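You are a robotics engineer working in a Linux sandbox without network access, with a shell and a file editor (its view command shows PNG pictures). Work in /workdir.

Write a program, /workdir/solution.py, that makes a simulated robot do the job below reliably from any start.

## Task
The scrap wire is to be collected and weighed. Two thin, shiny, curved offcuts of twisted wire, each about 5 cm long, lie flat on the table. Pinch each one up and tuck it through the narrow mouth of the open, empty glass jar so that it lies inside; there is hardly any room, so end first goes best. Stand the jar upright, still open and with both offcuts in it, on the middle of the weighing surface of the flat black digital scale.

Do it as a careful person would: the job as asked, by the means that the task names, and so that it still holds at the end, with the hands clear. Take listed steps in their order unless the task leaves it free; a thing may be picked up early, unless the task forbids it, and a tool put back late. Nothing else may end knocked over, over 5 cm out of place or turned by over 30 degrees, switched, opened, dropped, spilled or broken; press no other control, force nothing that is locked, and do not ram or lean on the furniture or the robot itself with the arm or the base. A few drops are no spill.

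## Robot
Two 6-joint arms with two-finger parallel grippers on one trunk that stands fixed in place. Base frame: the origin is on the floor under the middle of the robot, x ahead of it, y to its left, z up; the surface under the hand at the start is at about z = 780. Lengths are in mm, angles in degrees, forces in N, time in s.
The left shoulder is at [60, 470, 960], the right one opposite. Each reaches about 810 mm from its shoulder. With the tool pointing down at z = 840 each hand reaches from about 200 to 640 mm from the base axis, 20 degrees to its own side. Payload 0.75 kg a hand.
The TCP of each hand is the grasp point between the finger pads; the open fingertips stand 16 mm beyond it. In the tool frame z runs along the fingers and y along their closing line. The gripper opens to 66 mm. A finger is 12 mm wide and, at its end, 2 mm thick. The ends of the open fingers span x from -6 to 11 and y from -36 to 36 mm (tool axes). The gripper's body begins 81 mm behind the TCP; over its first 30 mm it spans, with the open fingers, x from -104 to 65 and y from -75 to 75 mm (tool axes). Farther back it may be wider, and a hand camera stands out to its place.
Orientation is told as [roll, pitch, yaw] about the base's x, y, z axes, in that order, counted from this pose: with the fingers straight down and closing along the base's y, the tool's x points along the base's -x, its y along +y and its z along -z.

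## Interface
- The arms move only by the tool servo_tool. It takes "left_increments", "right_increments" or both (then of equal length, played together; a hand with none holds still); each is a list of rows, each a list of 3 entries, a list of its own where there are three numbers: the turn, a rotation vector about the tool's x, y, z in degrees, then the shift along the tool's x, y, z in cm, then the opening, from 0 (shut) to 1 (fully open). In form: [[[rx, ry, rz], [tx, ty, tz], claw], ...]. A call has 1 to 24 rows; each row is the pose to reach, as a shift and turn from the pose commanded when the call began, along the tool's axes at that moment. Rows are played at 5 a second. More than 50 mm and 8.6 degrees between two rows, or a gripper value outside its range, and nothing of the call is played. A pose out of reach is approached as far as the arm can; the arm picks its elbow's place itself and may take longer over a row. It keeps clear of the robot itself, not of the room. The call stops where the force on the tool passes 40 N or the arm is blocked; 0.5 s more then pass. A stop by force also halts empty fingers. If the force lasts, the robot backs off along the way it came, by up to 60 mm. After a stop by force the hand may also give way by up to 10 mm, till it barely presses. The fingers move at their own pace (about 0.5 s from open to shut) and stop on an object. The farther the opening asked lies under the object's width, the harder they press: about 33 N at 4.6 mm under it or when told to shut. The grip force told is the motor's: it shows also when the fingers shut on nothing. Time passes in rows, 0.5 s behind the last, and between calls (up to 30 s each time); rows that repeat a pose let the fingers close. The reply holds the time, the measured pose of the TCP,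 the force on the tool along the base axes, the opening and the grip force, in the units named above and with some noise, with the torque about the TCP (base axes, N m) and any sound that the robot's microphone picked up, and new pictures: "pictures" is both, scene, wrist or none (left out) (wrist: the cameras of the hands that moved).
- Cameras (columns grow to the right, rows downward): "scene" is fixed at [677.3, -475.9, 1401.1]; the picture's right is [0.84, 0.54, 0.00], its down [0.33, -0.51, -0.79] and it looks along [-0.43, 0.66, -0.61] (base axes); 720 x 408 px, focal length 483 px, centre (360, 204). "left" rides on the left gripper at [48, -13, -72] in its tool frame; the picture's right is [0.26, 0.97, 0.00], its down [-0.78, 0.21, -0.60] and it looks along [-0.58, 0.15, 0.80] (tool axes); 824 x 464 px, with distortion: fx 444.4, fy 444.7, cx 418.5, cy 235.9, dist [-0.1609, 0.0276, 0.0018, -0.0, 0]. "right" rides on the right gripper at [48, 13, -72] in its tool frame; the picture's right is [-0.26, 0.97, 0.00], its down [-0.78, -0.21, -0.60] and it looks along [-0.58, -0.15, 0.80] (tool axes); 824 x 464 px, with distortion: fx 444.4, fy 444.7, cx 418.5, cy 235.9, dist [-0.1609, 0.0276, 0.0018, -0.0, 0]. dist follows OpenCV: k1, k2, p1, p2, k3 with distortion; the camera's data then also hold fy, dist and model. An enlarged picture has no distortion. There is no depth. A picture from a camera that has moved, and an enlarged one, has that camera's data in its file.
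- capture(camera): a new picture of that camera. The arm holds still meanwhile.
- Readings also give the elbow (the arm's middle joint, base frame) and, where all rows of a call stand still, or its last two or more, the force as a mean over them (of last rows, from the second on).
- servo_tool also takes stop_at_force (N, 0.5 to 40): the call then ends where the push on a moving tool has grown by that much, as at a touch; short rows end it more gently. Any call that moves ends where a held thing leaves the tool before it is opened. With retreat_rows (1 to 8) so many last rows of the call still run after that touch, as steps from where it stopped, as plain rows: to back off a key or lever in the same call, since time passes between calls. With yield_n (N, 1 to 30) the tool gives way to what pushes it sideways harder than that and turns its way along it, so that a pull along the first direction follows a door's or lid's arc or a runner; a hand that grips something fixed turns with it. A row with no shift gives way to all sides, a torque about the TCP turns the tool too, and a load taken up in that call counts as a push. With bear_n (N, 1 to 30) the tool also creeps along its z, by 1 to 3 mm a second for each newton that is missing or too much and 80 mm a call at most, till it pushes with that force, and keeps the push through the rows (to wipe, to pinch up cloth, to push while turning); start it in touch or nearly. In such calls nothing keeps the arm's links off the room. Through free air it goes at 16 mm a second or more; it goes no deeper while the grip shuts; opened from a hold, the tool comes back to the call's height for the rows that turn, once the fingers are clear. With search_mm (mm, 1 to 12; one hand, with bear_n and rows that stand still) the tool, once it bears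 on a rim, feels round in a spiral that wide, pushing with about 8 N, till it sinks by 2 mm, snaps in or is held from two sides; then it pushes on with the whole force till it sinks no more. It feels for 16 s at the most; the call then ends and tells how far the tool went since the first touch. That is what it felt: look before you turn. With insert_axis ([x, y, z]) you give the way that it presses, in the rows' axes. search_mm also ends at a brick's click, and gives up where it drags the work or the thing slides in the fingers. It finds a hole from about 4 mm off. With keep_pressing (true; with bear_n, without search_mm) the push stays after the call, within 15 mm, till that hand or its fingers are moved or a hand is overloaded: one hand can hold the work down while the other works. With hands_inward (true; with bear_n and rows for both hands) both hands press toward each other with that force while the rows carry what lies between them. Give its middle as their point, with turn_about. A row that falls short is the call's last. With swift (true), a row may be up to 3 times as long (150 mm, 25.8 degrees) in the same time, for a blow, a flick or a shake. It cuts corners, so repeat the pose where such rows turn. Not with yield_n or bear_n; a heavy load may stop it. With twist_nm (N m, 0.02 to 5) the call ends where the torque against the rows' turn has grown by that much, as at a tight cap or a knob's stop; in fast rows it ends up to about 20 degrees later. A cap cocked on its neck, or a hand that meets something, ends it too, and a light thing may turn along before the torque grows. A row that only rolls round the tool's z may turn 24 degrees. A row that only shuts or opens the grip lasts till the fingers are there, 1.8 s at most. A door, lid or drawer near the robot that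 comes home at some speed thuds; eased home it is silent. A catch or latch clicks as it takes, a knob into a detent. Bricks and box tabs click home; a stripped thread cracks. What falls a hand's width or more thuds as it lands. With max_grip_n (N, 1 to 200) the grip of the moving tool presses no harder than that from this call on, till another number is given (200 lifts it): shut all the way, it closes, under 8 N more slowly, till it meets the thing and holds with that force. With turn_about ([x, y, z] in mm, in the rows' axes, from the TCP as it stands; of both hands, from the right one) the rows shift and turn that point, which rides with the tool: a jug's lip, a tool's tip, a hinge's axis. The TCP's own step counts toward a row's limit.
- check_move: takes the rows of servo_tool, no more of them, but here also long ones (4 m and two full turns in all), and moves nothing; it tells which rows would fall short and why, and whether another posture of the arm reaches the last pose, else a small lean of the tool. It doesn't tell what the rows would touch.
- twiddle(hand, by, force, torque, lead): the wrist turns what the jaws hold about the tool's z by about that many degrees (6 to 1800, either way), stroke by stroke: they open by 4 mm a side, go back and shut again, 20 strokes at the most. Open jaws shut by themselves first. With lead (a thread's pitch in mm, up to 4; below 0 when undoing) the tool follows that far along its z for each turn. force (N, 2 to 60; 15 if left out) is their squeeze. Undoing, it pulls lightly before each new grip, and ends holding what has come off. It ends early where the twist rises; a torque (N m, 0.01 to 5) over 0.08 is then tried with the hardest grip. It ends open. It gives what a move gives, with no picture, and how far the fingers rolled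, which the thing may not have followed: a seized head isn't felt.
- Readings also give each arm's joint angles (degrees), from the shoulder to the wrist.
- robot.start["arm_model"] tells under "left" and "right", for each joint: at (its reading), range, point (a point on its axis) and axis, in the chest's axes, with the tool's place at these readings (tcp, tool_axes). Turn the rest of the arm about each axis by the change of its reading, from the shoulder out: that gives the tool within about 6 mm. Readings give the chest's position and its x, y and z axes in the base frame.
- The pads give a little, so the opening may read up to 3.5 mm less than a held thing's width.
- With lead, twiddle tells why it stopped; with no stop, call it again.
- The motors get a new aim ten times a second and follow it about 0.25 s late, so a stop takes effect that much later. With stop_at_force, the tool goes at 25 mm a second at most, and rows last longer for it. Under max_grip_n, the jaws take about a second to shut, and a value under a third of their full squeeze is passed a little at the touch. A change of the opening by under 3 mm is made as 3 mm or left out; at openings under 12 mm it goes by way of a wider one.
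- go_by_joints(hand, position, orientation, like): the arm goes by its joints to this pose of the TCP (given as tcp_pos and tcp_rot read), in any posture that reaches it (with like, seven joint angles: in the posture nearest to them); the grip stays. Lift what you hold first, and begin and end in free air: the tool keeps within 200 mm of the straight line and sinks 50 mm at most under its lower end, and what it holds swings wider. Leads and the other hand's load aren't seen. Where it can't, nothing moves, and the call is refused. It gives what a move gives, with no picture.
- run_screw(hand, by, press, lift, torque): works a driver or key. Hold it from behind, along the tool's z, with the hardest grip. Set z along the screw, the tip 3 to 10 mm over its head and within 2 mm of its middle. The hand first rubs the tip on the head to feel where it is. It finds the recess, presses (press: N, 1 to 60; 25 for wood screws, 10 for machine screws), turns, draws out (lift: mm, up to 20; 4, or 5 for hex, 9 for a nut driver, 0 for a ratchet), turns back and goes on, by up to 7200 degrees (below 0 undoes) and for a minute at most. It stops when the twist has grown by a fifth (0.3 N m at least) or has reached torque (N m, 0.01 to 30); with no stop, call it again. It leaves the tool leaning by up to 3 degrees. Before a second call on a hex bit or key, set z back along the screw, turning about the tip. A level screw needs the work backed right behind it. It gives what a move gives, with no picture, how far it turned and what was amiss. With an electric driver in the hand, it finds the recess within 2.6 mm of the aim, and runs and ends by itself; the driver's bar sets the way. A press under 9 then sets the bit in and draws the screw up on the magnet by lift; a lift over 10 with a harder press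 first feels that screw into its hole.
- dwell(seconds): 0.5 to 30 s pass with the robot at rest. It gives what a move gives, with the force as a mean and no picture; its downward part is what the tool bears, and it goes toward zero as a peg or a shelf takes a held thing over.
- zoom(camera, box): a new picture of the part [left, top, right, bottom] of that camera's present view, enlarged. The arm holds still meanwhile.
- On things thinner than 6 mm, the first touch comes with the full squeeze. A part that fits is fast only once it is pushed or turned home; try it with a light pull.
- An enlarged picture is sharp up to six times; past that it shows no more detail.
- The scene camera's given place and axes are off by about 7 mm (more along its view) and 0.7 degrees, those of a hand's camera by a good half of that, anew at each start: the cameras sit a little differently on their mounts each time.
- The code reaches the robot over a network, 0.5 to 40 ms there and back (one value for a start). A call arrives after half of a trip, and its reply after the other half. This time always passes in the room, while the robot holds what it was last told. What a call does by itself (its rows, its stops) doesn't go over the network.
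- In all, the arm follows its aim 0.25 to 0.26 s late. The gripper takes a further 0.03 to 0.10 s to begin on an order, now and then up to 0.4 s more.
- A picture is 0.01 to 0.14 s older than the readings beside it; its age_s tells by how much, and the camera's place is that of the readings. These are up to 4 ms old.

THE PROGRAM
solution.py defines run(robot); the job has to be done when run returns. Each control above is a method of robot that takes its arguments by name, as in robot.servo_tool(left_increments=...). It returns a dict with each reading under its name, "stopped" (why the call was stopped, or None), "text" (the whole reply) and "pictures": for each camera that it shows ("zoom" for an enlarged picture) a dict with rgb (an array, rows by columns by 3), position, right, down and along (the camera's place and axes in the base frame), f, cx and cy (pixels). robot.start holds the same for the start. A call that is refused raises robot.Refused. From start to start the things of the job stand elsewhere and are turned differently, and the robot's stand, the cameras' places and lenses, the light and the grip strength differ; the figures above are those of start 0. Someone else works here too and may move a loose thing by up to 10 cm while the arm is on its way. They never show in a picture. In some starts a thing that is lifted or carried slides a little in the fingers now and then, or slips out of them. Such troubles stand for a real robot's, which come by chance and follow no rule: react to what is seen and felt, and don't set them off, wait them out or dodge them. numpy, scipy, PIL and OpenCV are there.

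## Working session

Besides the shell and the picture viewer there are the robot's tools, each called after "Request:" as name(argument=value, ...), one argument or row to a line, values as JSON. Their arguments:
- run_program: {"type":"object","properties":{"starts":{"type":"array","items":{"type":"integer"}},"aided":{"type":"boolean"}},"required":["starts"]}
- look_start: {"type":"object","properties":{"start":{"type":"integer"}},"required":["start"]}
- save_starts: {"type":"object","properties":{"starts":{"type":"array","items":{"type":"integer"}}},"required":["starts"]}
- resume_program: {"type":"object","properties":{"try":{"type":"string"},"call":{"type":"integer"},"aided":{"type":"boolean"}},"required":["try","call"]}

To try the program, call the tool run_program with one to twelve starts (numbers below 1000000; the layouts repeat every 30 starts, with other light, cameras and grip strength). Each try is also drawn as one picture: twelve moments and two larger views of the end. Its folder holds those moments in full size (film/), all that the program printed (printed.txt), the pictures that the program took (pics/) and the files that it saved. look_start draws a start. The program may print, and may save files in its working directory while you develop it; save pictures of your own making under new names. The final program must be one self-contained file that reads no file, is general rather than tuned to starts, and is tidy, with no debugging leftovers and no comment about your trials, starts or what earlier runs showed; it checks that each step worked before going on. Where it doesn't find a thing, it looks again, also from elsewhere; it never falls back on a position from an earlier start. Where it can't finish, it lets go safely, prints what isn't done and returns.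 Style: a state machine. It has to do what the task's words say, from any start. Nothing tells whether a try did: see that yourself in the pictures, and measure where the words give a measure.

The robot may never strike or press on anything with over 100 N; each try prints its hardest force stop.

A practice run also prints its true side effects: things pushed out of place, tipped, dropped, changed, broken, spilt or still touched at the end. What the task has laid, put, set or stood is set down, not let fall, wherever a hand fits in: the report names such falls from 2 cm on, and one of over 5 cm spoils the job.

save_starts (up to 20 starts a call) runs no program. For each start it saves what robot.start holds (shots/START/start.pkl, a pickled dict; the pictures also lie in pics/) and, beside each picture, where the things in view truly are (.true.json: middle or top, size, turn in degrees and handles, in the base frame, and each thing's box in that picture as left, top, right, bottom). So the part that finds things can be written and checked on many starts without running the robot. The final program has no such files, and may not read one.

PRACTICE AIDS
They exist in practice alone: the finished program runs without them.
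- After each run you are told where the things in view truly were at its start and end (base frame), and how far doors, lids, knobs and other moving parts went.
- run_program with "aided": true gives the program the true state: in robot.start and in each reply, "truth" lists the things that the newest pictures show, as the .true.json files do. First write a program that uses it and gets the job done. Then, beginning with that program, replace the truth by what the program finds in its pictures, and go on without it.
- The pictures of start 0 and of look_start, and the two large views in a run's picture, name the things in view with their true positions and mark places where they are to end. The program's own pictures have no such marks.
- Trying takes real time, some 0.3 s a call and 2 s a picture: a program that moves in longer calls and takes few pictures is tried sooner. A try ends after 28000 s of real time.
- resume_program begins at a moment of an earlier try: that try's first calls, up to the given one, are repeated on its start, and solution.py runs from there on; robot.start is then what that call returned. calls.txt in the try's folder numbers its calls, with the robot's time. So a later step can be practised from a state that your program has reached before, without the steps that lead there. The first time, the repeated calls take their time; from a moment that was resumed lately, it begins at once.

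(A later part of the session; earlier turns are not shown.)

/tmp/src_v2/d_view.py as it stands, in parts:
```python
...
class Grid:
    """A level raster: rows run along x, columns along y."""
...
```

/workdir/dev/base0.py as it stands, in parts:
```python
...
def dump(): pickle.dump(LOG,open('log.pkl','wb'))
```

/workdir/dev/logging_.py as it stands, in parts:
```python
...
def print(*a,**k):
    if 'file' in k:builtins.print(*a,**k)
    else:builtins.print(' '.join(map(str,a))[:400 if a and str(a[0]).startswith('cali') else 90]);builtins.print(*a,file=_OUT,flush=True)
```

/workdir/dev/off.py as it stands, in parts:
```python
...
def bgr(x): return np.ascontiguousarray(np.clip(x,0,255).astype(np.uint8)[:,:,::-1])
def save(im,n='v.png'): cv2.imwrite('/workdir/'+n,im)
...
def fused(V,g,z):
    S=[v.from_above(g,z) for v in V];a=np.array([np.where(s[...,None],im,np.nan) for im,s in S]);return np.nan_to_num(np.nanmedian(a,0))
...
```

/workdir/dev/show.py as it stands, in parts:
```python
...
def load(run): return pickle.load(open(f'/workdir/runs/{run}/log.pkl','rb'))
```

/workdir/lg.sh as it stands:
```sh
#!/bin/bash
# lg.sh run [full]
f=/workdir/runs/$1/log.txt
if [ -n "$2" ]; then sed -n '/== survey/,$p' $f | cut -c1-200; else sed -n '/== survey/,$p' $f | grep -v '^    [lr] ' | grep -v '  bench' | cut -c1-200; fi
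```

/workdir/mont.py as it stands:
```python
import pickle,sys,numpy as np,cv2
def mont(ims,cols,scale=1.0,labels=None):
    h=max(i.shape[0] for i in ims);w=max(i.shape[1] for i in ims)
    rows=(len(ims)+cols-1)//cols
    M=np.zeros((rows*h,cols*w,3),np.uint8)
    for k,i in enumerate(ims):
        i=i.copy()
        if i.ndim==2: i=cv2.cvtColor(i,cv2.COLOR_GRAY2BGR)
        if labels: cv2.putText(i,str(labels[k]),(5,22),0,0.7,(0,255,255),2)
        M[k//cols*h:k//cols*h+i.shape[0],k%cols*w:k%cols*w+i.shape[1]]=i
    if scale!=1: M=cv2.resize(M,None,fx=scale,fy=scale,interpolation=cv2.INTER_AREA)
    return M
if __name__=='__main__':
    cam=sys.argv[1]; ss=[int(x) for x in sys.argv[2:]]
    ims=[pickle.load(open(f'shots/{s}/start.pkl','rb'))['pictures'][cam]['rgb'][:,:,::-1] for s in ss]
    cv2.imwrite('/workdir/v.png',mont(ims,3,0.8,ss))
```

```bash
cd /workdir && cat src/g_job.py; cat dev/logging_.py dev/hook.py dev/sab.py dev/off.py
```

```text
# ----------------------------------------------------------------- the job

class State(Enum):
    CALIBRATE = auto()
    SURVEY = auto()
    COUNT = auto()
    CHOOSE = auto()
    APPROACH = auto()
    PINCH = auto()
    LIFT = auto()
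    AIM = auto()
    TUCK = auto()
    LAY_DOWN = auto()
    CHECK_SCALE = auto()
    GRASP_JAR = auto()
    CARRY = auto()
    INSPECT = auto()
    RECOVER = auto()
    GIVE_UP = auto()
    WITHDRAW = auto()
    END = auto()


# How often a state may come round before the job is given up.
PATIENCE = {state: 24 for state in State} | {State.CALIBRATE: 4, State.SURVEY: 14, State.CHOOSE: 48}

# Left-hand poses that sweep the table: TCP place, swing from the arm's heading, lean, roll.
SWEEP = [(520, 160, 1020, 0, 20, 160), (460, 280, 980, 0, 15, 90), (320, 220, 1020, 0, 0, 40),
         (280, 100, 1020, 0, 0, -20), (300, 70, 1020, -70, 25, -120), (350, 25, 980, 80, 25, -40),
         (440, 130, 1020, 0, 38, -160)]


class Job:
    """Each state is the method of its name, which returns the next state."""

    def __init__(self, robot):
        self.robot = robot
        self.arms = [Arm(robot, "left"), Arm(robot, "right")]
        self.arm = self.arms[0]                 # the arm at work; the other one is parked
        self.bench = None
        self.views = []                         # a fresh sweep, not yet surveyed
        self.sweeps = self.vain_searches = 0
        self.wire = self.grip = self.held = self.hang = None
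        self.misses = []                        # the tool's axes at pinches tried in vain
        self.move = None                        # where the jar is to go
        self.foot = self.up = None              # the held jar's foot and axis, tool frame
        self.inside = 0
        self.on_scale = False

    def run(self):
        state, visits = State.CALIBRATE, Counter()
        while state is not State.END:
            visits[state] += 1
            if visits[state] > PATIENCE[state]:
                state = State.GIVE_UP
            try:
                state = getattr(self, state.name.lower())()
            except (Blocked, self.robot.Refused) as trouble:
                print(f"Trouble in {state.name}: {trouble}")
                state = {State.GIVE_UP: State.WITHDRAW, State.WITHDRAW: State.END}.get(state, State.RECOVER)
        if self.inside < 2:
            print(f"Not done: only {self.inside} of the 2 offcuts were seen in the jar.")
        if not self.on_scale:
            print("Not done: the jar was not seen standing on the middle of the scale.")

    # Moving.

    def travel(self, arm, goal):
        """Take an arm to a posture by way of a safe height, with the other arm out of its way."""
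        if arm is not self.arm and np.abs(self.arm.q - Arm.PARK).max() > 5:
            self.park(self.arm)
        self.arm = arm
        ends = []
        for q in (arm.q, goal):
            place, axes = arm.pose(q)
            share = np.linspace(0, 1, 4 if place[2] < TRAVEL_Z - 20 else 1)[:, None]
            ends.append(arm.joints(place + share * (arm.raised(place, axes) - place), axes))
        rise, fall = list(ends[0]), list(ends[1][::-1])
        for lift in (0, 3, 6, 10, 15, 20):
            arch = np.linspace(rise[-1], fall[0], 25)
            arch[:, 1] -= lift * np.sin(np.linspace(0, np.pi, 25))
            lowest = placed(np.vstack([BODY, finger_points(arm.gap)]), *arm.pose(arch))[..., 2].min(1)
            if lowest.min() > min(TRAVEL_Z - 20, lowest[0], lowest[-1]) - 3:
                break
        path = np.array(rise[1:] + list(arch[4:-1:4]) + fall)
        if not np.isfinite(path).all():
            raise Blocked("out of reach")
        arm.follow(path)

    def park(self, arm):
        self.travel(arm, Arm.PARK)
        arm.sync()

    def lay_wire(self, spot):
        """Lay the held offcut flat on the table."""
        arm = self.arm
        place, axes = self.grip.pose(spot)
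        self.travel(arm, arm.joints(place + 22 * UP, axes))
        arm.slide(place - 2 * UP, axes, step=5, learn=False)
        arm.grip(PINCH_GAP)
        arm.slide(place + 22 * UP, axes, learn=False)

    def put_jar(self, goal, like):
        """Carry the held jar to a goal, making up for the arm's droop, and set it down there."""
        arm = self.arm
        place, axes = arm.pose()
        feet, way = jar_way(place + axes @ self.foot, axes @ self.up, axes, goal, like)
        places, last = feet - way @ self.foot, way[-1]
        path, end = arm.joints(places, way), goal.place - last @ self.foot
        if arm.room(path).min() < -6:
            raise Blocked("out of reach")
        arm.slide(places[0], axes, step=8, learn=False)
        arm.follow(path + (path[0] - arm.q) * [0, 1, 1, 0, 0, 0], learn=False)
        arm.slide(places[-1], last, within=2)
        arm.slide(end - 4 * UP, last, step=3, learn=False)
        if not self.holds_jar():
            raise Blocked("the jar is no longer held")
        arm.grip(FULL_GAP)
        arm.slide(end + 40 * UP, last, step=8, learn=False)
        self.bench.jar = goal

    # Looking and feeling.

    def look_at(self, point, distance, arms=None, side=None):
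        """A list with a picture from above a point, or an empty one if no arm gets there."""
        plan = plan_view(arms or self.arms, point, distance, self.bench, side)
        if plan is None:
            return []
        arm, q = plan
        if arm.opening > 0:
            arm.opening = FULL_GAP
        self.travel(arm, q)
        return [arm.look()]

    def sweep(self):
        """Pictures of the whole table from both hands, each time from somewhat different places."""
        shift = min(self.sweeps, 1) * 20 * unit(137.5 * self.sweeps)
        self.sweeps += 1
        views = []
        for arm in self.arms:
            mirror = np.sign(arm.shoulder[1])
            for x, y, z, swing, lean, roll in SWEEP:
                place = np.array([x, mirror * y, z], float)
                axes = tool_axes(arm.heading_to(place) + mirror * swing, lean, mirror * roll)
                if arm.room_at(place + shift, axes) > 8:
                    place += shift
                arm.opening = FULL_GAP
                self.travel(arm, arm.joints(place, axes))
                views.append(arm.look())
        return views

    def sees_jar(self, views, reach, around=None):
        """Whether the jar shows within reach of a place, its last one unless told; notes where."""
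        if not views:
            return False
        last = self.bench.jar
        if last.tilt:
            jar, needed = refit_fallen_jar(views, last), FALLEN_SURE
        else:
            grid = Grid.around(last.place if around is None else around, reach + 30, 1.0)
            jar, needed = find_jar(views, grid, last.place[2]), JAR_SURE
        sure = jar.score > (needed / 2 if length(jar.place - last.place) < 5 else needed)
        if sure:
            self.bench.jar = jar
        return sure

    def sees_scale(self):
        """Whether the scale still stands where it did; a sweep that shows otherwise is kept."""
        scale = self.bench.scale
        if scale_fits(self.look_at(scale.place, 300), scale):
            return True
        views = self.sweep()
        self.views = [] if scale_fits(views, scale) else views
        return not self.views

    def offcuts_in_jar(self, expected):
        """How many offcuts show in the jar, from more sides if too few do; None without a jar."""
        counts = []
        for side, distance in ((None, 135), (None, 160), (0, 160), (120, 160), (240, 160)):
            views = self.look_at(self.bench.jar.place + JAR_HEIGHT * UP, distance, side=side)
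            if self.sees_jar(views, 100):
                counts.append(sum(wire.score > INSIDE_SURE for wire in wires_in_jar(*views, self.bench.jar)))
                if counts[-1] >= expected:
                    break
        return max(counts, default=None)

    def holds_wire(self):
        return self.arm.opening == 0 and 0.7 < self.arm.gap < 8

    def holds_jar(self):
        return self.arm.opening == 0 and self.arm.gap > 35

    def pan(self):
        return Found(self.bench.scale.world([PAN_AT, 0, 0]), 0.0, 1.0)

    def easiest_pinch(self, bench):
        plans = [(pinch, wire) for wire in bench.wires
                 if (pinch := plan_pinch(self.arms, wire, bench, self.misses))]
        return min(plans, key=lambda plan: plan[0].cost, default=(None, None))

    # States.

    def calibrate(self):
        for arm in self.arms:
            self.park(arm)
        self.views = self.sweep()
        misfit, used = calibrate(self.arms, self.views)
        return State.SURVEY if misfit < 1 and len(used) >= 8 else State.CALIBRATE

    def survey(self):
        """Find everything afresh; each likely offcut is made sure of from close by."""
        views, self.views = self.views or self.sweep(), []
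        table = Grid((220, -380), (660, 480), 1.5)
        scale = find_scale(views, Grid((200, -200), (680, 560), 3))
        jar = find_jar_anyhow(views, table)
        if jar is None or scale.score < SCALE_SURE:
            return State.SURVEY
        self.bench = bench = Bench(jar, find_lid(views, table), scale, [])
        side = 137.5 * self.sweeps if self.vain_searches else None
        for hint in find_wires(views, Grid((220, -380), (660, 320), 0.8), 6):
            if len(bench.wires) + self.inside < 2 and hint.score > WIRE_MAYBE:
                close = self.look_at(hint.place, 200, side=side) or self.look_at(hint.place, 200) or views
                wire, = find_wires(close, Grid.around(hint.place, 45, 0.8), 1)
                new = all(length(wire.place - other.place) > 5 for other in bench.wires)
                if new and wire.score > WIRE_SURE and not within_jar(wire.place, jar):
                    bench.wires.append(replace(wire, views=tuple(close)))
        self.vain_searches = 0 if bench.wires else self.vain_searches + 1
        return State.CHOOSE if jar.tilt else State.COUNT

    def count(self):
        expected = 2 - len(self.bench.wires)
        seen = self.offcuts_in_jar(expected)
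        if seen is None:
            return State.SURVEY
        self.inside = min(seen, expected)
        return State.CHOOSE

    def choose(self):
        """Decide what comes next: a fallen jar first, an offcut while any is left, then the scale."""
        bench = self.bench
        if bench.jar.tilt:
            self.move = plan_righting(self.arms, bench)
            return State.GRASP_JAR if self.move else State.GIVE_UP
        if bench.wires:
            self.grip, self.wire = self.easiest_pinch(bench)
            cost = self.grip.cost if self.grip else np.inf
            if cost > 7 and (move := plan_shift(self.arms, bench)):
                then, _ = self.easiest_pinch(replace(bench, jar=move.goal))
                if then and then.cost + 3 < cost:
                    self.move = move
                    return State.GRASP_JAR
            return State.APPROACH if self.grip else State.GIVE_UP
        if self.inside < 2 and self.vain_searches < 3:
            return State.SURVEY
        if length(bench.jar.place - self.pan().place) < 6:
            return State.INSPECT
        self.move = plan_carry(self.arms, self.pan(), bench) or plan_shift(self.arms, bench)
        return State.CHECK_SCALE if self.move else State.GIVE_UP

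    def approach(self):
        """Come down over the offcut, having looked that the jar isn't in the way."""
        arm, wire, before = self.grip.arm, self.wire, self.bench.jar.place
        place, axes = self.grip.pose(wire)
        self.misses.append(axes)
        arm.opening = LOOK_GAP
        self.travel(arm, arm.joints(arm.raised(place, axes), axes))
        high = arm.look()
        if self.sees_jar([high], 150, wire.place) and length(self.bench.jar.place - before) > 10:
            return State.COUNT
        arm.slide(place + LOOK_RISE * UP, axes, step=30)
        seen, = find_wires([*wire.views, high, arm.look()], Grid.around(wire.place, 45, 0.8), 1)
        if seen.score < WIRE_SURE or length(seen.world(WIRE) - wire.world(WIRE)).max() > 6:
            return State.SURVEY
        wire.place, wire.heading = seen.place, seen.heading
        return State.PINCH

    def pinch(self):
        """Close the fingers on the offcut with their tips bearing on the table."""
        arm = self.arm
        place, axes = self.grip.pose(self.wire)
        self.held = self.grip.held()
        arm.opening = PINCH_GAP
        arm.slide(place + 8 * UP, axes, within=2.5)
        arm.slide(place - 6 * UP, axes, step=4, learn=False)
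        arm.grip(0, press=0.8)
        return State.LIFT

    def lift(self):
        """Raise the offcut off the table, and see how it sits in the fingers."""
        arm = self.arm
        place, axes = arm.pose()
        arm.slide(at_height(place, max(place[2], TABLE + 38)), axes, step=8, learn=False)
        if not self.holds_wire():
            return State.RECOVER
        self.misses.clear()
        self.held = find_held(arm.look(), self.held)
        return State.AIM

    def aim(self):
        """Turn the offcut end down near the jar, and look where the jar stands now."""
        arm, bench = self.arm, self.bench
        bench.wires = [wire for wire in bench.wires if wire is not self.wire]
        self.hang = hang = plan_tuck(arm, self.held, bench)
        if hang is None:
            return State.LAY_DOWN
        before = bench.jar.place
        self.travel(arm, plan_sighting(arm, before + hang.offset + hang.hover * UP, hang.axes, bench.jar))
        if not self.holds_wire():
            return State.RECOVER
        if self.sees_jar([arm.look()], 110):
            return State.TUCK if length(bench.jar.place - before) < 8 else State.AIM
        if self.sees_jar(self.look_at(before + RING_HEIGHT * UP, 260, [arm]), 130):
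            return State.AIM
        return State.LAY_DOWN

    def tuck(self):
        """Lower the offcut through the mouth, and let go only if the jar is still under it."""
        arm, bench, hang = self.arm, self.bench, self.hang
        place = bench.jar.place + hang.offset
        arm.slide(place + hang.hover * UP, hang.axes, within=2.5)
        arm.slide(place, hang.axes, step=8)
        views = [arm.look()]
        there = self.sees_jar(views, 20) or ring_in_view(views, bench.jar.place)[0] < 0.35
        centred = length((bench.jar.place + hang.offset - arm.pose()[0])[:2]) < 5
        if there and centred and self.holds_wire():
            arm.grip(RELEASE_GAP)
        arm.slide(place + hang.hover * UP, hang.axes)
        if self.holds_wire():
            return State.AIM
        arm.opening = FULL_GAP
        return State.COUNT

    def lay_down(self):
        self.lay_wire(plan_laying(self.grip, self.wire, self.bench))
        return State.SURVEY

    def check_scale(self):
        return State.GRASP_JAR if self.sees_scale() else State.SURVEY

    def grasp_jar(self):
        arm, bench, axes = self.move.arm, self.bench, self.move.first
        planned = neck_grip(bench.jar, axes)
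        arm.opening = FULL_GAP
        self.travel(arm, arm.joints(planned + 45 * UP, axes))
        if not self.sees_jar([arm.look()], 100):
            return State.SURVEY
        place = neck_grip(bench.jar, axes)
        if length(place - planned) > 8:
            return State.CHOOSE
        arm.slide(place + (24 + heel(bench.jar.tilt) / 2) * UP, axes, within=1.5)
        arm.slide(place, axes, step=6)
        place, axes = arm.pose()
        self.foot, self.up = axes.T @ (bench.jar.place - place), axes.T @ bench.jar.axes[:, 2]
        self.on_scale = False
        arm.grip(0)
        return State.CARRY if self.holds_jar() else State.RECOVER

    def carry(self):
        self.put_jar(self.move.goal, self.move.last)
        self.vain_searches = min(self.vain_searches, 2)     # the jar may have hidden an offcut
        return State.SURVEY if self.move.goal.tilt else State.COUNT

    def inspect(self):
        """The jar has been seen on the pan's place; that holds if the scale hasn't moved."""
        self.on_scale = self.sees_scale()
        return State.WITHDRAW if self.on_scale else State.SURVEY

    def recover(self):
        """Go on with what is still held; else let go, draw back and look again."""
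        arm = self.arm
        if self.holds_jar():
            return State.CARRY
        if self.holds_wire():
            return State.LIFT
        arm.grip(FULL_GAP if arm.gap > 35 else max(arm.gap, PINCH_GAP))
        self.park(arm)
        return State.SURVEY if self.bench else State.CALIBRATE

    def give_up(self):
        """Put what is still held back where it was taken from."""
        if self.holds_jar():
            self.put_jar(self.bench.jar, self.move.first)
        elif self.holds_wire():
            self.lay_wire(self.wire)
        return State.WITHDRAW

    def withdraw(self):
        """Take the hand clear; a jar that is still held is first lowered on to what is under it."""
        arm = self.arm
        if self.holds_jar():
            place, axes = arm.pose()
            with suppress(Blocked):
                arm.slide(at_height(place, TABLE - (axes @ self.foot)[2]), step=3, learn=False)
            arm.grip(FULL_GAP)
        self.travel(arm, Arm.PARK)
        return State.END


def run(robot):
    Job(robot).run()

import pickle, time
_LOG=[];_OUT=open('log.txt','w')
def dbg(*a):
    print(*[np.round(x,1) if isinstance(x,(np.ndarray,float)) else x for x in a],file=_OUT,flush=True)
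np.set_printoptions(suppress=True,linewidth=250)
_look=Arm.look
def _look2(self):
    v=_look(self);_LOG.append(dict(side=self.side,q=v.q,gap=v.gap,picture=v.picture,error=self.error.copy(),tag=_TAG[0]));dbg('  look',len(_LOG)-1,self.side,_TAG[0]);return v
Arm.look=_look2
_TAG=['']
_rd=Arm._read
def _rd2(self,reply):
    _rd(self,reply);self.force=np.array(reply[self.side+'_ft_force']);self.text=reply.get('text','');self.t=reply['time_s']
Arm._read=_rd2
_pl=Arm._play
def _pl2(self,commands,**o):
    try:_pl(self,commands,**o)
    except Blocked as e:
        dbg('  BLOCKED',e,'|',self.text[:0].replace('\n',' '));raise
    finally:dbg('   ',self.side[0],len(commands),'tcp',self.pose()[0],'q',self.q,'lead',self.command-self.q,'gap',self.gap,'F',self.force.round(),'t',self.t)
Arm._play=_pl2
def dump(robot,**extra):
    st=dict(robot.start)
    pickle.dump(dict(start=st,views=_LOG,**extra),open('log.pkl','wb'))

import builtins
def print(*a,**k):
    if 'file' in k:builtins.print(*a,**k)
    else:builtins.print(' '.join(map(str,a))[:400 if a and str(a[0]).startswith('cali') else 90]);builtins.print(*a,file=_OUT,flush=True)
import traceback
def _zoom(robot,p,name,r=60):
    P=robot.start['pictures']['scene'];d=p-np.array(P['position']);z=d@P['along']
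    u=P['cx']+P['f']*(d@P['right'])/z;v=P['cy']+P['f']*(d@P['down'])/z
    u=np.clip(u,r*1.5,719-r*1.5);v=np.clip(v,r,407-r)
    im=robot.zoom(camera='scene',box=[int(u-1.5*r),int(v-r),int(u+1.5*r),int(v+r)])['pictures']['zoom']['rgb']
    cv2.imwrite(f'z_{len(_LOG):03d}_{name}.png',im[:,:,::-1])
_SEQ=[]
def _snap(job):
    b=job.bench
    return None if b is None else {k:[dict(vars(x),views=()) for x in v] if k=='wires' else dict(vars(v)) for k,v in vars(b).items() if k in('jar','lid','scale','wires')}
_JOB=[]
def _wrap(name):
    f=getattr(Job,name)
    def g(self):
        _TAG[0]=name;_SEQ.append(name);dbg('==',name,'inside',self.inside);n=len(_LOG)
        try:
            r=f(self)
        finally:
            for e in _LOG[n:]:e.setdefault('B',_snap(self));e.setdefault('held',self.held)
        if name=='choose' and r is State.APPROACH:dbg('  pinch',self.grip.arm.side,self.grip.along,self.grip.cost)
        if name=='choose' and self.move and r in(State.GRASP_JAR,State.CHECK_SCALE):dbg('  move',self.move.arm.side,self.move.goal.place,self.move.goal.heading,self.move.goal.tilt,self.move.cost)
        if name=='survey' and self.bench:dbg('  bench',[(x.place,round(x.score,2)) for x in [self.bench.jar,self.bench.lid,self.bench.scale]+self.bench.wires])
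        return r
    setattr(Job,name,g)
for _s in State:
    if hasattr(Job,_s.name.lower()):_wrap(_s.name.lower())
def _logged(name):
    f=globals()[name]
    def g(*a,**k):
        r=f(*a,**k);dbg('  ',name,[(x.place.round(1).tolist(),round(float(x.heading)),round(float(x.score),2))+(('tilt',float(x.tilt)) if x.tilt else ()) for x in (r if isinstance(r,list) else [r])] if name!='calibrate' else (round(r[0],2),len(r[1])));return r
    globals()[name]=g
for _n in('find_jar','find_wires','wires_in_jar','find_scale','calibrate','refit_fallen_jar'):_logged(_n)
def run(robot):
    job=Job(robot)
    try:job.run()
    except Exception:dbg(traceback.format_exc());raise
    finally:
        print(' '.join(s[:4] for s in _SEQ));dump(robot,errors=[a.error for a in job.arms],B=_snap(job))

_cs=Job.check_scale;_done=[]
def _sab(self):
    if _done:return _cs(self)
    _done.append(1);rng=np.random.default_rng(int(abs(sum(self.robot.start['left_tcp_pos'])*1000+self.arms[0].error[0]*1e6)));b=self.bench
    mode=rng.random()<0.5;move=None
    for k in range(40):
        if mode:
            h=rng.uniform(0,360);spot=b.free_spots(b.jar)[rng.integers(20)];goal=Found(spot+heel(90)*UP-46*unit(h),h,1.0,90)
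        else:
            goal=Found(b.scale.world([rng.uniform(-20,80),-85-31+rng.uniform(6,28),6]),0.0,1.0)
        move=plan_carry(self.arms,goal,b)
        if move and move.cost<3:break
    print('SAB',goal.place.round(),round(goal.heading),goal.tilt);self.move=move
    r=self.grasp_jar()
    if r is not State.CARRY:return r
    self.put_jar(move.goal,move.last);self.park(self.arm)
    return State.SURVEY
Job.check_scale=_sab
import os,sys,types,pickle,glob
sys.path.insert(0,'/workdir')
from mont import mont
for f in sorted(glob.glob('/workdir/src/*.py')): exec(compile(open(f).read(),f,'exec'))
View.from_above=lambda self,g,z:self.sample(g.points(z))
np.set_printoptions(suppress=True,linewidth=220)
def load(run):
    D=pickle.load(open(run if run[0]=='/' else f'/workdir/runs/{run}/log.pkl','rb'));rb=types.SimpleNamespace(start=D['start'])
    rb.start['pictures']=pickle.load(open('/workdir/shots/0/start.pkl','rb'))['pictures'] if 'pictures' not in rb.start else rb.start['pictures']
    A={s:Arm(rb,s) for s in('left','right')};V=[]
    for e in D['views']:
        a=A[e['side']];a.q=e['q'];a.gap=e['gap'];v=View(a,e['picture']);v.tag=e['tag'];v.e=e;V.append(v)
    for a,er in zip(A.values(),D['errors']):a.error=er
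    if len(V)>=14:
        for a in A.values():balance(a,V[:14])
    return A,V,D
def bgr(x): return np.ascontiguousarray(np.clip(x,0,255).astype(np.uint8)[:,:,::-1])
def save(im,n='v.png'): cv2.imwrite('/workdir/'+n,im)
import json,warnings
warnings.simplefilter('ignore')
def truth(s):
    T={}
    for c in ['scene','left','right']:
        for t in json.load(open(f'/workdir/shots/{s%30}/pics/000_{c}.true.json'))['things']:T.setdefault(t['name'],t)
    return T
def fused(V,g,z):
    S=[v.from_above(g,z) for v in V];a=np.array([np.where(s[...,None],im,np.nan) for im,s in S]);return np.nan_to_num(np.nanmedian(a,0))
S7=[1,2,5,7,9,11,17,28]
def proj(v,P):
    pl,ax=v.camera();p=v.picture;K=np.array([[p['f'],0,p['cx']],[0,p.get('fy',p['f']),p['cy']],[0,0,1.]])
    return cv2.projectPoints(((np.asarray(P,float).reshape(-1,3)-pl)@ax),np.zeros(3),np.zeros(3),K,np.array(p.get('dist',np.zeros(5)),float))[0][:,0]
def dots(im,v,P,c=(0,255,0),r=1):
    for u in proj(v,P):
        if np.abs(u).max()<3000:cv2.circle(im,tuple(int(round(x)) for x in u),r,c,-1)
    return im
def circ(c,r,n=24): return c+r*unit(np.arange(n)*360/n)
```

```bash
cd /workdir && ls runs | tail -30; ls runs/015_start29; ./lg.sh 015_start29 | grep -v look | awk '/SAB/{p=1} p' | head -90
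```

```text
012_start39
012_start51
012_start57
013_start39
013_start63
013_start66
013_start70
013_start75
013_start81
013_start87
014_start103
014_start104
014_start106
014_start108
014_start109
014_start110
014_start112
014_start113
014_start114
014_start115
014_start116
014_start94
015_start114
015_start115
015_start29
015_start37
015_start42
015_start63
015_start66
015_start70
calls.txt
film
film.png
log.pkl
log.txt
pics
printed.txt
solution.py
SAB [469. 153. 804.] 0 0.0
== grasp_jar inside 2
   find_jar [([423.0, -119.6, 780.0], 0, 0.74)]
== survey inside 2
   find_scale [([418.0, 249.0, 798.0], 0, 0.78)]
   find_jar [([633.2, 350.1, 780.0], 0, 0.07)]
   find_jar [([602.9, 307.0, 798.0], 0, 0.06)]
   refit_fallen_jar [([496.1, 126.3, 811.0], 267, 0.16, 'tilt', 90.0)]
   find_wires [([589.9, 113.4, 781.5], 104, 0.14), ([585.6, 129.9, 781.5], 72, 0.1), ([624.8, 154.6, 781.5], 282, 0.06), ([589.6, 149.7, 781.5], 244, 0.0), ([591.3, 138.7, 781.5], 32, -0.02), ([615.0,
== choose inside 2
  move right [380. -20. 780.] 0.0 0.0 3.3
== grasp_jar inside 2
   refit_fallen_jar [([514.8, 123.2, 811.0], 258, 0.29, 'tilt', 90.0)]
== carry inside 2
Trouble in CARRY: out of reach
== recover inside 2
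== carry inside 2
Trouble in CARRY: out of reach
== recover inside 2
== carry inside 2
Trouble in CARRY: out of reach
== recover inside 2
== carry inside 2
Trouble in CARRY: out of reach
== recover inside 2
== carry inside 2
Trouble in CARRY: out of reach
== recover inside 2
== carry inside 2
Trouble in CARRY: out of reach
== recover inside 2
== carry inside 2
Trouble in CARRY: out of reach
== recover inside 2
== carry inside 2
Trouble in CARRY: out of reach
== recover inside 2
== carry inside 2
Trouble in CARRY: out of reach
== recover inside 2
== carry inside 2
Trouble in CARRY: out of reach
== recover inside 2
== carry inside 2
Trouble in CARRY: out of reach
== recover inside 2
== carry inside 2
Trouble in CARRY: out of reach
== recover inside 2
== carry inside 2
Trouble in CARRY: out of reach
== recover inside 2
== carry inside 2
Trouble in CARRY: out of reach
== recover inside 2
== carry inside 2
Trouble in CARRY: out of reach
== recover inside 2
== carry inside 2
Trouble in CARRY: out of reach
== recover inside 2
== carry inside 2
Trouble in CARRY: out of reach
== recover inside 2
== carry inside 2
Trouble in CARRY: out of reach
== recover inside 2
== carry inside 2
Trouble in CARRY: out of reach
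== recover inside 2
== carry inside 2
Trouble in CARRY: out of reach
== recover inside 2
== carry inside 2
Trouble in CARRY: out of reach
== recover inside 2
== carry inside 2
Trouble in CARRY: out of reach
== recover inside 2
== give_up inside 2
== withdraw inside 2
Not done: the jar was not seen standing on the middle of the scale.
cali surv coun choo appr pinc lift aim tuck coun choo gras carr reco surv coun choo gras carr coun choo appr pinc lift aim tuck coun choo gras surv choo gras carr reco carr reco carr reco carr reco ca
```

```bash
cd /workdir && ./lg.sh 015_start63 | grep -v '  look' | awk '/SAB/{p=1} p' | head -130
```

```text
SAB [496. 151. 804.] 0 0.0
== grasp_jar inside 2
   find_jar [([401.7, 46.3, 780.0], 0, 0.6)]
== survey inside 2
   find_scale [([473.0, 245.0, 798.0], 0, 0.82)]
   find_jar [([590.9, -352.3, 780.0], 0, 0.09)]
   find_jar [([606.2, -331.6, 798.0], 0, 0.08)]
   refit_fallen_jar [([145.3, 205.0, 829.0], 129, 0.04, 'tilt', 90.0)]
== survey inside 2
   find_scale [([473.0, 245.0, 798.0], 0, 0.81)]
   find_jar [([593.4, -356.6, 780.0], 0, 0.08)]
   find_jar [([620.5, -339.1, 798.0], 0, 0.08)]
   refit_fallen_jar [([603.6, -340.9, 809.1], 345, 0.24, 'tilt', 21.0)]
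   find_wires [([644.3, 109.8, 781.5], 100, 0.15), ([553.6, 100.5, 781.5], 94, 0.08), ([578.1, 256.3, 781.5], 302, 0.02), ([636.3, 131.9, 781.5], 276, -0.0), ([619.9, -368.8, 781.5], 150, -0.01), ([64
== choose inside 2
  move right [ 480. -200.  780.] 0.0 0.0 0.6
== grasp_jar inside 2
   refit_fallen_jar [([610.3, -356.6, 809.1], 348, 0.19, 'tilt', 21.0)]
== choose inside 2
  move right [ 480. -200.  780.] 0.0 0.0 0.6
== grasp_jar inside 2
   refit_fallen_jar [([600.3, -401.2, 810.6], 357, 0.25, 'tilt', 24.0)]
== choose inside 2
  move right [ 480. -200.  780.] 0.0 0.0 1.6
== grasp_jar inside 2
   refit_fallen_jar [([621.4, -398.8, 810.6], 357, 0.28, 'tilt', 24.0)]
== choose inside 2
  move right [ 480. -200.  780.] 0.0 0.0 1.8
== grasp_jar inside 2
   refit_fallen_jar [([645.6, -429.3, 807.6], 363, 0.13, 'tilt', 18.0)]
== choose inside 2
  move right [ 480. -200.  780.] 0.0 0.0 1.6
== grasp_jar inside 2
   refit_fallen_jar [([626.7, -425.4, 810.6], 372, 0.36, 'tilt', 24.0)]
== choose inside 2
  move right [ 480. -200.  780.] 0.0 0.0 2.2
== grasp_jar inside 2
   refit_fallen_jar [([638.7, -434.9, 810.6], 381, 0.12, 'tilt', 24.0)]
== choose inside 2
  move right [ 480. -200.  780.] 0.0 0.0 2.2
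== grasp_jar inside 2
   refit_fallen_jar [([624.2, -435.4, 813.5], 390, 0.33, 'tilt', 30.0)]
== choose inside 2
  move right [480.   0. 780.] 0.0 0.0 2.8
== grasp_jar inside 2
   refit_fallen_jar [([632.0, -439.8, 813.5], 384, 0.12, 'tilt', 30.0)]
== choose inside 2
  move right [480.  40. 780.] 0.0 0.0 3.1
== grasp_jar inside 2
   refit_fallen_jar [([659.8, -418.9, 810.6], 387, 0.04, 'tilt', 24.0)]
== survey inside 2
   find_scale [([473.0, 245.0, 798.0], 0, 0.81)]
   find_jar [([593.9, -356.4, 780.0], 0, 0.09)]
   find_jar [([609.6, -331.6, 798.0], 0, 0.09)]
   refit_fallen_jar [([604.4, -336.4, 809.1], 342, 0.21, 'tilt', 21.0)]
   find_wires [([377.0, -84.0, 781.5], 342, 0.13), ([644.8, 109.5, 781.5], 100, 0.1), ([553.6, 101.5, 781.5], 90, 0.07), ([620.3, -368.8, 781.5], 150, 0.05), ([640.6, 125.5, 781.5], 72, 0.04), ([644.5
== choose inside 2
  move right [ 480. -200.  780.] 0.0 0.0 0.8
== grasp_jar inside 2
   refit_fallen_jar [([613.3, -358.4, 807.6], 351, 0.18, 'tilt', 18.0)]
== choose inside 2
  move right [ 480. -200.  780.] 0.0 0.0 0.5
== grasp_jar inside 2
   refit_fallen_jar [([629.5, -373.2, 804.4], 345, 0.23, 'tilt', 12.0)]
== choose inside 2
  move right [ 480. -200.  780.] 0.0 0.0 0.3
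== grasp_jar inside 2
   refit_fallen_jar [([635.1, -393.7, 804.4], 348, 0.33, 'tilt', 12.0)]
== choose inside 2
  move right [ 480. -200.  780.] 0.0 0.0 0.3
== grasp_jar inside 2
   refit_fallen_jar [([634.4, -397.8, 804.4], 339, 0.37, 'tilt', 12.0)]
== recover inside 2
== survey inside 2
   find_scale [([473.0, 245.0, 798.0], 0, 0.82)]
   find_jar [([581.7, -368.5, 780.0], 0, 0.11)]
   find_jar [([580.4, -344.8, 798.0], 0, 0.11)]
   refit_fallen_jar [([581.6, -315.5, 809.1], 264, 0.23, 'tilt', 21.0)]
   find_wires [([644.3, 109.3, 781.5], 102, 0.17), ([374.6, -83.2, 781.5], 350, 0.08), ([613.6, -374.0, 781.5], 120, 0.04), ([553.6, 98.7, 781.5], 98, 0.03), ([643.7, 148.0, 781.5], 218, 0.01), ([630.
== choose inside 2
  move right [ 480. -200.  780.] 0.0 0.0 0.4
== grasp_jar inside 2
   refit_fallen_jar [([616.9, -369.7, 810.6], 261, 0.23, 'tilt', 24.0)]
== choose inside 2
  move right [ 480. -200.  780.] 0.0 0.0 0.7
== grasp_jar inside 2
   refit_fallen_jar [([620.0, -384.2, 809.1], 261, 0.26, 'tilt', 21.0)]
== choose inside 2
  move right [ 480. -200.  780.] 0.0 0.0 0.8
== grasp_jar inside 2
   refit_fallen_jar [([631.3, -388.7, 809.1], 261, 0.3, 'tilt', 21.0)]
== choose inside 2
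  move right [ 480. -200.  780.] 0.0 0.0 0.8
== grasp_jar inside 2
   refit_fallen_jar [([626.7, -389.3, 807.6], 252, 0.35, 'tilt', 18.0)]
== choose inside 2
  move right [ 480. -200.  780.] 0.0 0.0 0.8
== grasp_jar inside 2
   refit_fallen_jar [([623.7, -397.1, 804.4], 261, 0.32, 'tilt', 12.0)]
== recover inside 2
== survey inside 2
   find_scale [([473.0, 245.0, 798.0], 0, 0.81)]
   find_jar [([613.7, -392.1, 780.0], 0, 0.09)]
   find_jar [([543.2, -366.8, 798.0], 0, 0.08)]
   refit_fallen_jar [([128.4, -272.0, 829.0], 201, 0.02, 'tilt', 90.0)]
== survey inside 2
   find_scale [([473.0, 245.0, 798.0], 0, 0.83)]
   find_jar [([574.3, -296.2, 780.0], 0, 0.09)]
   find_jar [([583.0, -343.3, 798.0], 0, 0.1)]
   refit_fallen_jar [([596.6, -332.7, 807.6], 171, 0.18, 'tilt', 18.0)]
   find_wires [([644.8, 109.0, 781.5], 102, 0.13), ([377.3, -84.0, 781.5], 342, 0.08), ([641.9, 125.5, 781.5], 76, 0.05), ([554.1, 102.5, 781.5], 90, 0.05), ([644.0, 148.0, 781.5], 218, 0.04), ([683.3
== choose inside 2
  move right [ 480. -200.  780.] 0.0 0.0 0.5
== grasp_jar inside 2
   refit_fallen_jar [([635.6, -374.8, 806.0], 168, 0.25, 'tilt', 15.0)]
== choose inside 2
  move right [ 480. -200.  780.] 0.0 0.0 1.2
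== grasp_jar inside 2
   refit_fallen_jar [([646.2, -395.8, 806.0], 165, 0.3, 'tilt', 15.0)]
== choose inside 2
  move right [ 480. -200.  780.] 0.0 0.0 1.4
== grasp_jar inside 2
   refit_fallen_jar [([637.8, -405.1, 804.4], 171, 0.27, 'tilt', 12.0)]
== choose inside 2
  move right [ 480. -200.  780.] 0.0 0.0 1.8
== grasp_jar inside 2
   refit_fallen_jar [([644.8, -399.0, 804.4], 171, 0.3, 'tilt', 12.0)]
== choose inside 2
  move right [ 480. -200.  780.] 0.0 0.0 2.3
== grasp_jar inside 2
```

```bash
cd /workdir && cat dev/t17.py dev/t18.py dev/sv.py; for r in 015_start29 015_start63 015_start42; do echo $r; grep -n -i -E "jar" runs/$r/printed.txt | tail -5; tail -30 runs/$r/printed.txt | cut -c1-200 | grep -v Trouble | tail -12; done; ./lg.sh 015_start42 | awk '/SAB/{p=1} p' | grep -v '  look' | head -60 | cut -c1-140
```

```text
exec(open('/workdir/dev/off.py').read())
import time
A,V,D=load('/tmp/ly_94.pkl');G=Grid((220,-380),(660,480),2)
for W in(V[14:28],V[28:42]):
    t=time.time();j=find_fallen_jar(W,G);print(j.place,j.heading,j.tilt,j.score,j.world(46*UP),time.time()-t)
print([round(refit_fallen_jar([v],j).score,2) for v in W],[(refit_fallen_jar([v],j).world(78*UP)-j.world(78*UP))[:2].round().tolist() for v in W])
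for s in(94,116,115,36):
    A,V,D=load(f'/tmp/sw_{s}.pkl');j=find_fallen_jar(V,G);print(s,j.place,j.heading,j.tilt,j.score,fit_fallen_jar(V,G,(780,798),[90],range(0,360,15)).score)
# plans for a fallen jar in many poses; for the upright carry in all layouts
exec(open('/workdir/dev/off.py').read())
import time
from multiprocessing import Pool
cv2.setNumThreads(1)
A,V,D=load('/tmp/sw_94.pkl');arms=list(A.values())
def one(a):
    x,y,h,tilt,fl=a;t=time.time()
    jar=Found(np.zeros(3),h,1,tilt);mid=jar.world(46*UP);jar.place=np.array([x-mid[0],y-mid[1],fl+heel(tilt)])
    b=Bench(jar,Found(np.array([320,-100,780.]),0,1),Found(np.array([420,250,798.]),0,1),[])
    m=plan_righting(arms,b)
    return ('-' if m is None else f'{m.arm.side[0].upper() if m.goal.tilt else m.arm.side[0]}{m.cost:.1f}'),time.time()-t
if __name__=='__main__':
  with Pool(4) as p:
    for x,y,tilt,fl in[(300,50,90,780),(400,50,90,780),(500,50,90,780),(450,-100,90,780),(420,110,90,780),(430,250,90,798),(420,130,25,780)]:
        R=p.map(one,[(x,y,h,tilt,fl) for h in range(0,360,30)]);print(x,y,tilt,' '.join(r[0] for r in R),round(max(r[1] for r in R),1))
  out=[]
  for s in range(30):
    T=truth(s);sc=Found(at_height(T['bead scale']['centre'],798),0,1)
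    b=Bench(Found(at_height(T['empty bead jar']['centre'],780),0,1),Found(at_height(T['lid of the empty bead jar']['centre'],780),0,1),sc,[])
    m=plan_carry(arms,Found(sc.world([PAN_AT,0,0]),0,1),b);out.append('-' if m is None else f'{m.arm.side[0]}{m.cost:.1f}/{np.degrees(np.arccos(-m.last[2,2])):.0f}')
  print(' '.join(out))
# sv.py run:idx,idx ...   shows views with overlays
exec(open('/workdir/dev/off.py').read())
ims=[];L=[]
for a in sys.argv[1:]:
    r,ii=a.split(':');A,V,D=load(r)
    for i in map(int,ii.split(',')):
        v=V[i];im=bgr(v.rgb);B=v.e.get('B')
        if B:
            jar=B['jar']['place'];dots(im,v,circ(jar+78*UP,24.25),(255,0,0))
            if v.e.get('held') is not None and v.gap<8:dots(im,v,placed(v.e['held'],*v.arm.pose(v.q)))
            elif v.tag=='approach':
                for w in B['wires']:dots(im,v,Found(**w).world(WIRE))
        ims.append(im);L.append(f'{r} {i} {v.tag} {v.gap}')
save(mont(ims,3,0.75,L))
015_start29
25:Not done: the jar was not seen standing on the middle of the scale.
SAB [469. 153. 804.] 0 0.0
Not done: the jar was not seen standing on the middle of the scale.
cali surv coun choo appr pinc lift aim tuck coun choo gras carr reco surv coun choo gras carr coun choo appr pinc lift aim tuck coun choo gras surv choo gras carr reco carr reco carr reco carr reco ca
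015_start63
2:Trouble in GRASP_JAR: stopped in row 6 (right hand): the force on the tool passed its limi
4:Not done: the jar was not seen standing on the middle of the scale.
SAB [496. 151. 804.] 0 0.0
Not done: the jar was not seen standing on the middle of the scale.
cali surv coun choo appr pinc lift aim tuck coun choo appr pinc lift aim tuck coun choo gras surv surv choo gras choo gras choo gras choo gras choo gras choo gras choo gras choo gras choo gras surv ch
015_start42
2:Not done: the jar was not seen standing on the middle of the scale.
SAB [461. 162. 804.] 0 0.0
Not done: the jar was not seen standing on the middle of the scale.
cali surv coun choo appr coun surv coun choo appr pinc lift aim tuck coun choo appr pinc lift aim lay_ surv coun choo appr pinc lift aim tuck coun choo gras surv choo gras surv surv surv surv surv cho
SAB [461. 162. 804.] 0 0.0
== grasp_jar inside 2
   find_jar [([411.8, 94.8, 780.0], 0, 0.68)]
== survey inside 2
   find_scale [([418.0, 253.0, 798.0], 0, 0.78)]
   find_jar [([618.6, 371.0, 780.0], 0, 0.05)]
   find_jar [([602.5, 313.4, 798.0], 0, 0.06)]
   refit_fallen_jar [([631.1, 306.1, 810.6], 93, 0.16, 'tilt', 24.0)]
   find_wires [([587.5, 135.5, 781.5], 74, 0.11), ([432.8, 95.4, 781.5], 94, 0.02), ([595.8, -378.9, 781.5], 322, 0.01), ([630.7, -344.5, 78
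== choose inside 2
  move left [480. 100. 780.] 0.0 0.0 1.4
== grasp_jar inside 2
   refit_fallen_jar [([606.2, 298.3, 812.1], 93, 0.06, 'tilt', 27.0)]
== survey inside 2
   find_scale [([418.0, 253.0, 798.0], 0, 0.73)]
   find_jar [([591.2, 300.6, 780.0], 0, 0.05)]
   find_jar [([601.4, 310.0, 798.0], 0, 0.05)]
   refit_fallen_jar [([517.3, -356.9, 829.0], 330, 0.07, 'tilt', 90.0)]
== survey inside 2
   find_scale [([418.0, 253.0, 798.0], 0, 0.75)]
   find_jar [([632.1, 354.6, 780.0], 0, 0.06)]
   find_jar [([595.0, -318.9, 798.0], 0, 0.05)]
   refit_fallen_jar [([245.4, 515.3, 829.0], 141, 0.0, 'tilt', 90.0)]
== survey inside 2
   find_scale [([418.0, 253.0, 798.0], 0, 0.79)]
   find_jar [([603.6, 344.1, 780.0], 0, 0.07)]
   find_jar [([555.3, 332.6, 798.0], 0, 0.06)]
   refit_fallen_jar [([501.1, -332.4, 829.0], 330, 0.07, 'tilt', 90.0)]
== survey inside 2
   find_scale [([418.0, 253.0, 798.0], 0, 0.74)]
   find_jar [([636.6, 356.1, 780.0], 0, 0.06)]
   find_jar [([590.5, -318.9, 798.0], 0, 0.07)]
   refit_fallen_jar [([116.6, 524.9, 829.0], 153, 0.0, 'tilt', 90.0)]
== survey inside 2
   find_scale [([418.0, 253.0, 798.0], 0, 0.78)]
   find_jar [([633.7, 353.9, 780.0], 0, 0.06)]
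   find_jar [([597.3, 311.5, 798.0], 0, 0.04)]
   refit_fallen_jar [([652.6, -356.2, 829.0], 192, 0.13, 'tilt', 90.0)]
   find_wires [([587.2, 135.5, 781.5], 74, 0.14), ([432.8, 96.2, 781.5], 90, 0.03), ([631.0, -345.1, 781.5], 140, -0.01), ([595.6, -378.7, 7
== choose inside 2
  move right [ 480. -200.  780.] 0.0 0.0 1.6
== grasp_jar inside 2
   refit_fallen_jar [([582.2, -362.1, 829.0], 189, 0.25, 'tilt', 90.0)]
== choose inside 2
  move right [ 480. -200.  780.] 0.0 0.0 2.0
== grasp_jar inside 2
   refit_fallen_jar [([467.5, -350.7, 829.0], 180, 0.11, 'tilt', 90.0)]
== survey inside 2
   find_scale [([418.0, 253.0, 798.0], 0, 0.77)]
   find_jar [([589.9, -360.6, 780.0], 0, 0.05)]
   find_jar [([618.6, 366.6, 798.0], 0, 0.04)]
   refit_fallen_jar [([542.0, -373.1, 829.0], 336, 0.08, 'tilt', 90.0)]
== survey inside 2
   find_scale [([418.0, 252.0, 798.0], 0, 0.74)]
   find_jar [([545.5, 341.1, 780.0], 0, 0.06)]
   find_jar [([606.2, 413.4, 798.0], 0, 0.05)]
   refit_fallen_jar [([661.2, 448.1, 829.0], 153, 0.32, 'tilt', 90.0)]
   find_wires [([591.0, 118.2, 781.5], 104, 0.14), ([587.2, 135.2, 781.5], 72, 0.11), ([340.5, -100.4, 781.5], 270, 0.1), ([433.3, 95.7, 781
== choose inside 2
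  move left [480. 100. 780.] 0.0 0.0 0.5
```

```bash
cd /workdir && cat > dev/mkly.py <<'E'
# store the sweeps (after SAB) of sabotage runs
import sys,pickle,re
for run in sys.argv[1:]:
    D=pickle.load(open(f'/workdir/runs/{run}/log.pkl','rb'))
    L=open(f'/workdir/runs/{run}/log.txt').read()
    n0=int(re.findall(r'look (\d+)',L[:L.index('SAB')])[-1])+1
    print(run,n0,[(i,e['tag'][:4]) for i,e in enumerate(D['views']) if i>=n0][:60], len(D['views']))
E
python dev/mkly.py 015_start29 015_start63 015_start42
```

```text
015_start29 48 [(48, 'gras'), (49, 'surv'), (50, 'surv'), (51, 'surv'), (52, 'surv'), (53, 'surv'), (54, 'surv'), (55, 'surv'), (56, 'surv'), (57, 'surv'), (58, 'surv'), (59, 'surv'), (60, 'surv'), (61, 'surv'), (62, 'surv'), (63, 'gras')] 64
015_start63 31 [(31, 'gras'), (32, 'surv'), (33, 'surv'), (34, 'surv'), (35, 'surv'), (36, 'surv'), (37, 'surv'), (38, 'surv'), (39, 'surv'), (40, 'surv'), (41, 'surv'), (42, 'surv'), (43, 'surv'), (44, 'surv'), (45, 'surv'), (46, 'surv'), (47, 'surv'), (48, 'surv'), (49, 'surv'), (50, 'surv'), (51, 'surv'), (52, 'surv'), (53, 'surv'), (54, 'surv'), (55, 'surv'), (56, 'surv'), (57, 'surv'), (58, 'surv'), (59, 'surv'), (60, 'gras'), (61, 'gras'), (62, 'gras'), (63, 'gras'), (64, 'gras'), (65, 'gras'), (66, 'gras'), (67, 'gras'), (68, 'gras'), (69, 'surv'), (70, 'surv'), (71, 'surv'), (72, 'surv'), (73, 'surv'), (74, 'surv'), (75, 'surv'), (76, 'surv'), (77, 'surv'), (78, 'surv'), (79, 'surv'), (80, 'surv'), (81, 'surv'), (82, 'surv'), (83, 'gras'), (84, 'gras'), (85, 'gras'), (86, 'gras'), (87, 'surv'), (88, 'surv'), (89, 'surv'), (90, 'surv')] 181
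015_start42 71 [(71, 'gras'), (72, 'surv'), (73, 'surv'), (74, 'surv'), (75, 'surv'), (76, 'surv'), (77, 'surv'), (78, 'surv'), (79, 'surv'), (80, 'surv'), (81, 'surv'), (82, 'surv'), (83, 'surv'), (84, 'surv'), (85, 'surv'), (86, 'gras'), (87, 'surv'), (88, 'surv'), (89, 'surv'), (90, 'surv'), (91, 'surv'), (92, 'surv'), (93, 'surv'), (94, 'surv'), (95, 'surv'), (96, 'surv'), (97, 'surv'), (98, 'surv'), (99, 'surv'), (100, 'surv'), (101, 'surv'), (102, 'surv'), (103, 'surv'), (104, 'surv'), (105, 'surv'), (106, 'surv'), (107, 'surv'), (108, 'surv'), (109, 'surv'), (110, 'surv'), (111, 'surv'), (112, 'surv'), (113, 'surv'), (114, 'surv'), (115, 'surv'), (116, 'surv'), (117, 'surv'), (118, 'surv'), (119, 'surv'), (120, 'surv'), (121, 'surv'), (122, 'surv'), (123, 'surv'), (124, 'surv'), (125, 'surv'), (126, 'surv'), (127, 'surv'), (128, 'surv'), (129, 'surv'), (130, 'surv')] 231
```

```bash
cd /workdir && cat > dev/t19.py <<'E'
exec(open('/workdir/dev/off.py').read())
import copy
# small pickles: calibration sweep + sweeps with the lying jar
for run,name,rs in(('015_start29',29,[(49,64)]),('015_start63',63,[(32,60),(69,83)]),('015_start42',42,[(72,86),(87,129)])):
    D=pickle.load(open(f'/workdir/runs/{run}/log.pkl','rb'))
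    D['views']=D['views'][:14]+[e for a,b in rs for e in D['views'][a:b]]
    pickle.dump(D,open(f'/tmp/ly_{name}.pkl','wb'))
ims=[]
for s in(94,29,63,42):
    A,V,D=load(f'/tmp/ly_{s}.pkl');G=Grid((220,-420),(720,480),1.0)
    ims.append(bgr(fused(V[14:28],G,811))[::-1,::-1].copy())
save(mont(ims,2,0.9,['94','29','63','42']))
E
python dev/t19.py
```

```text
(no output)
```

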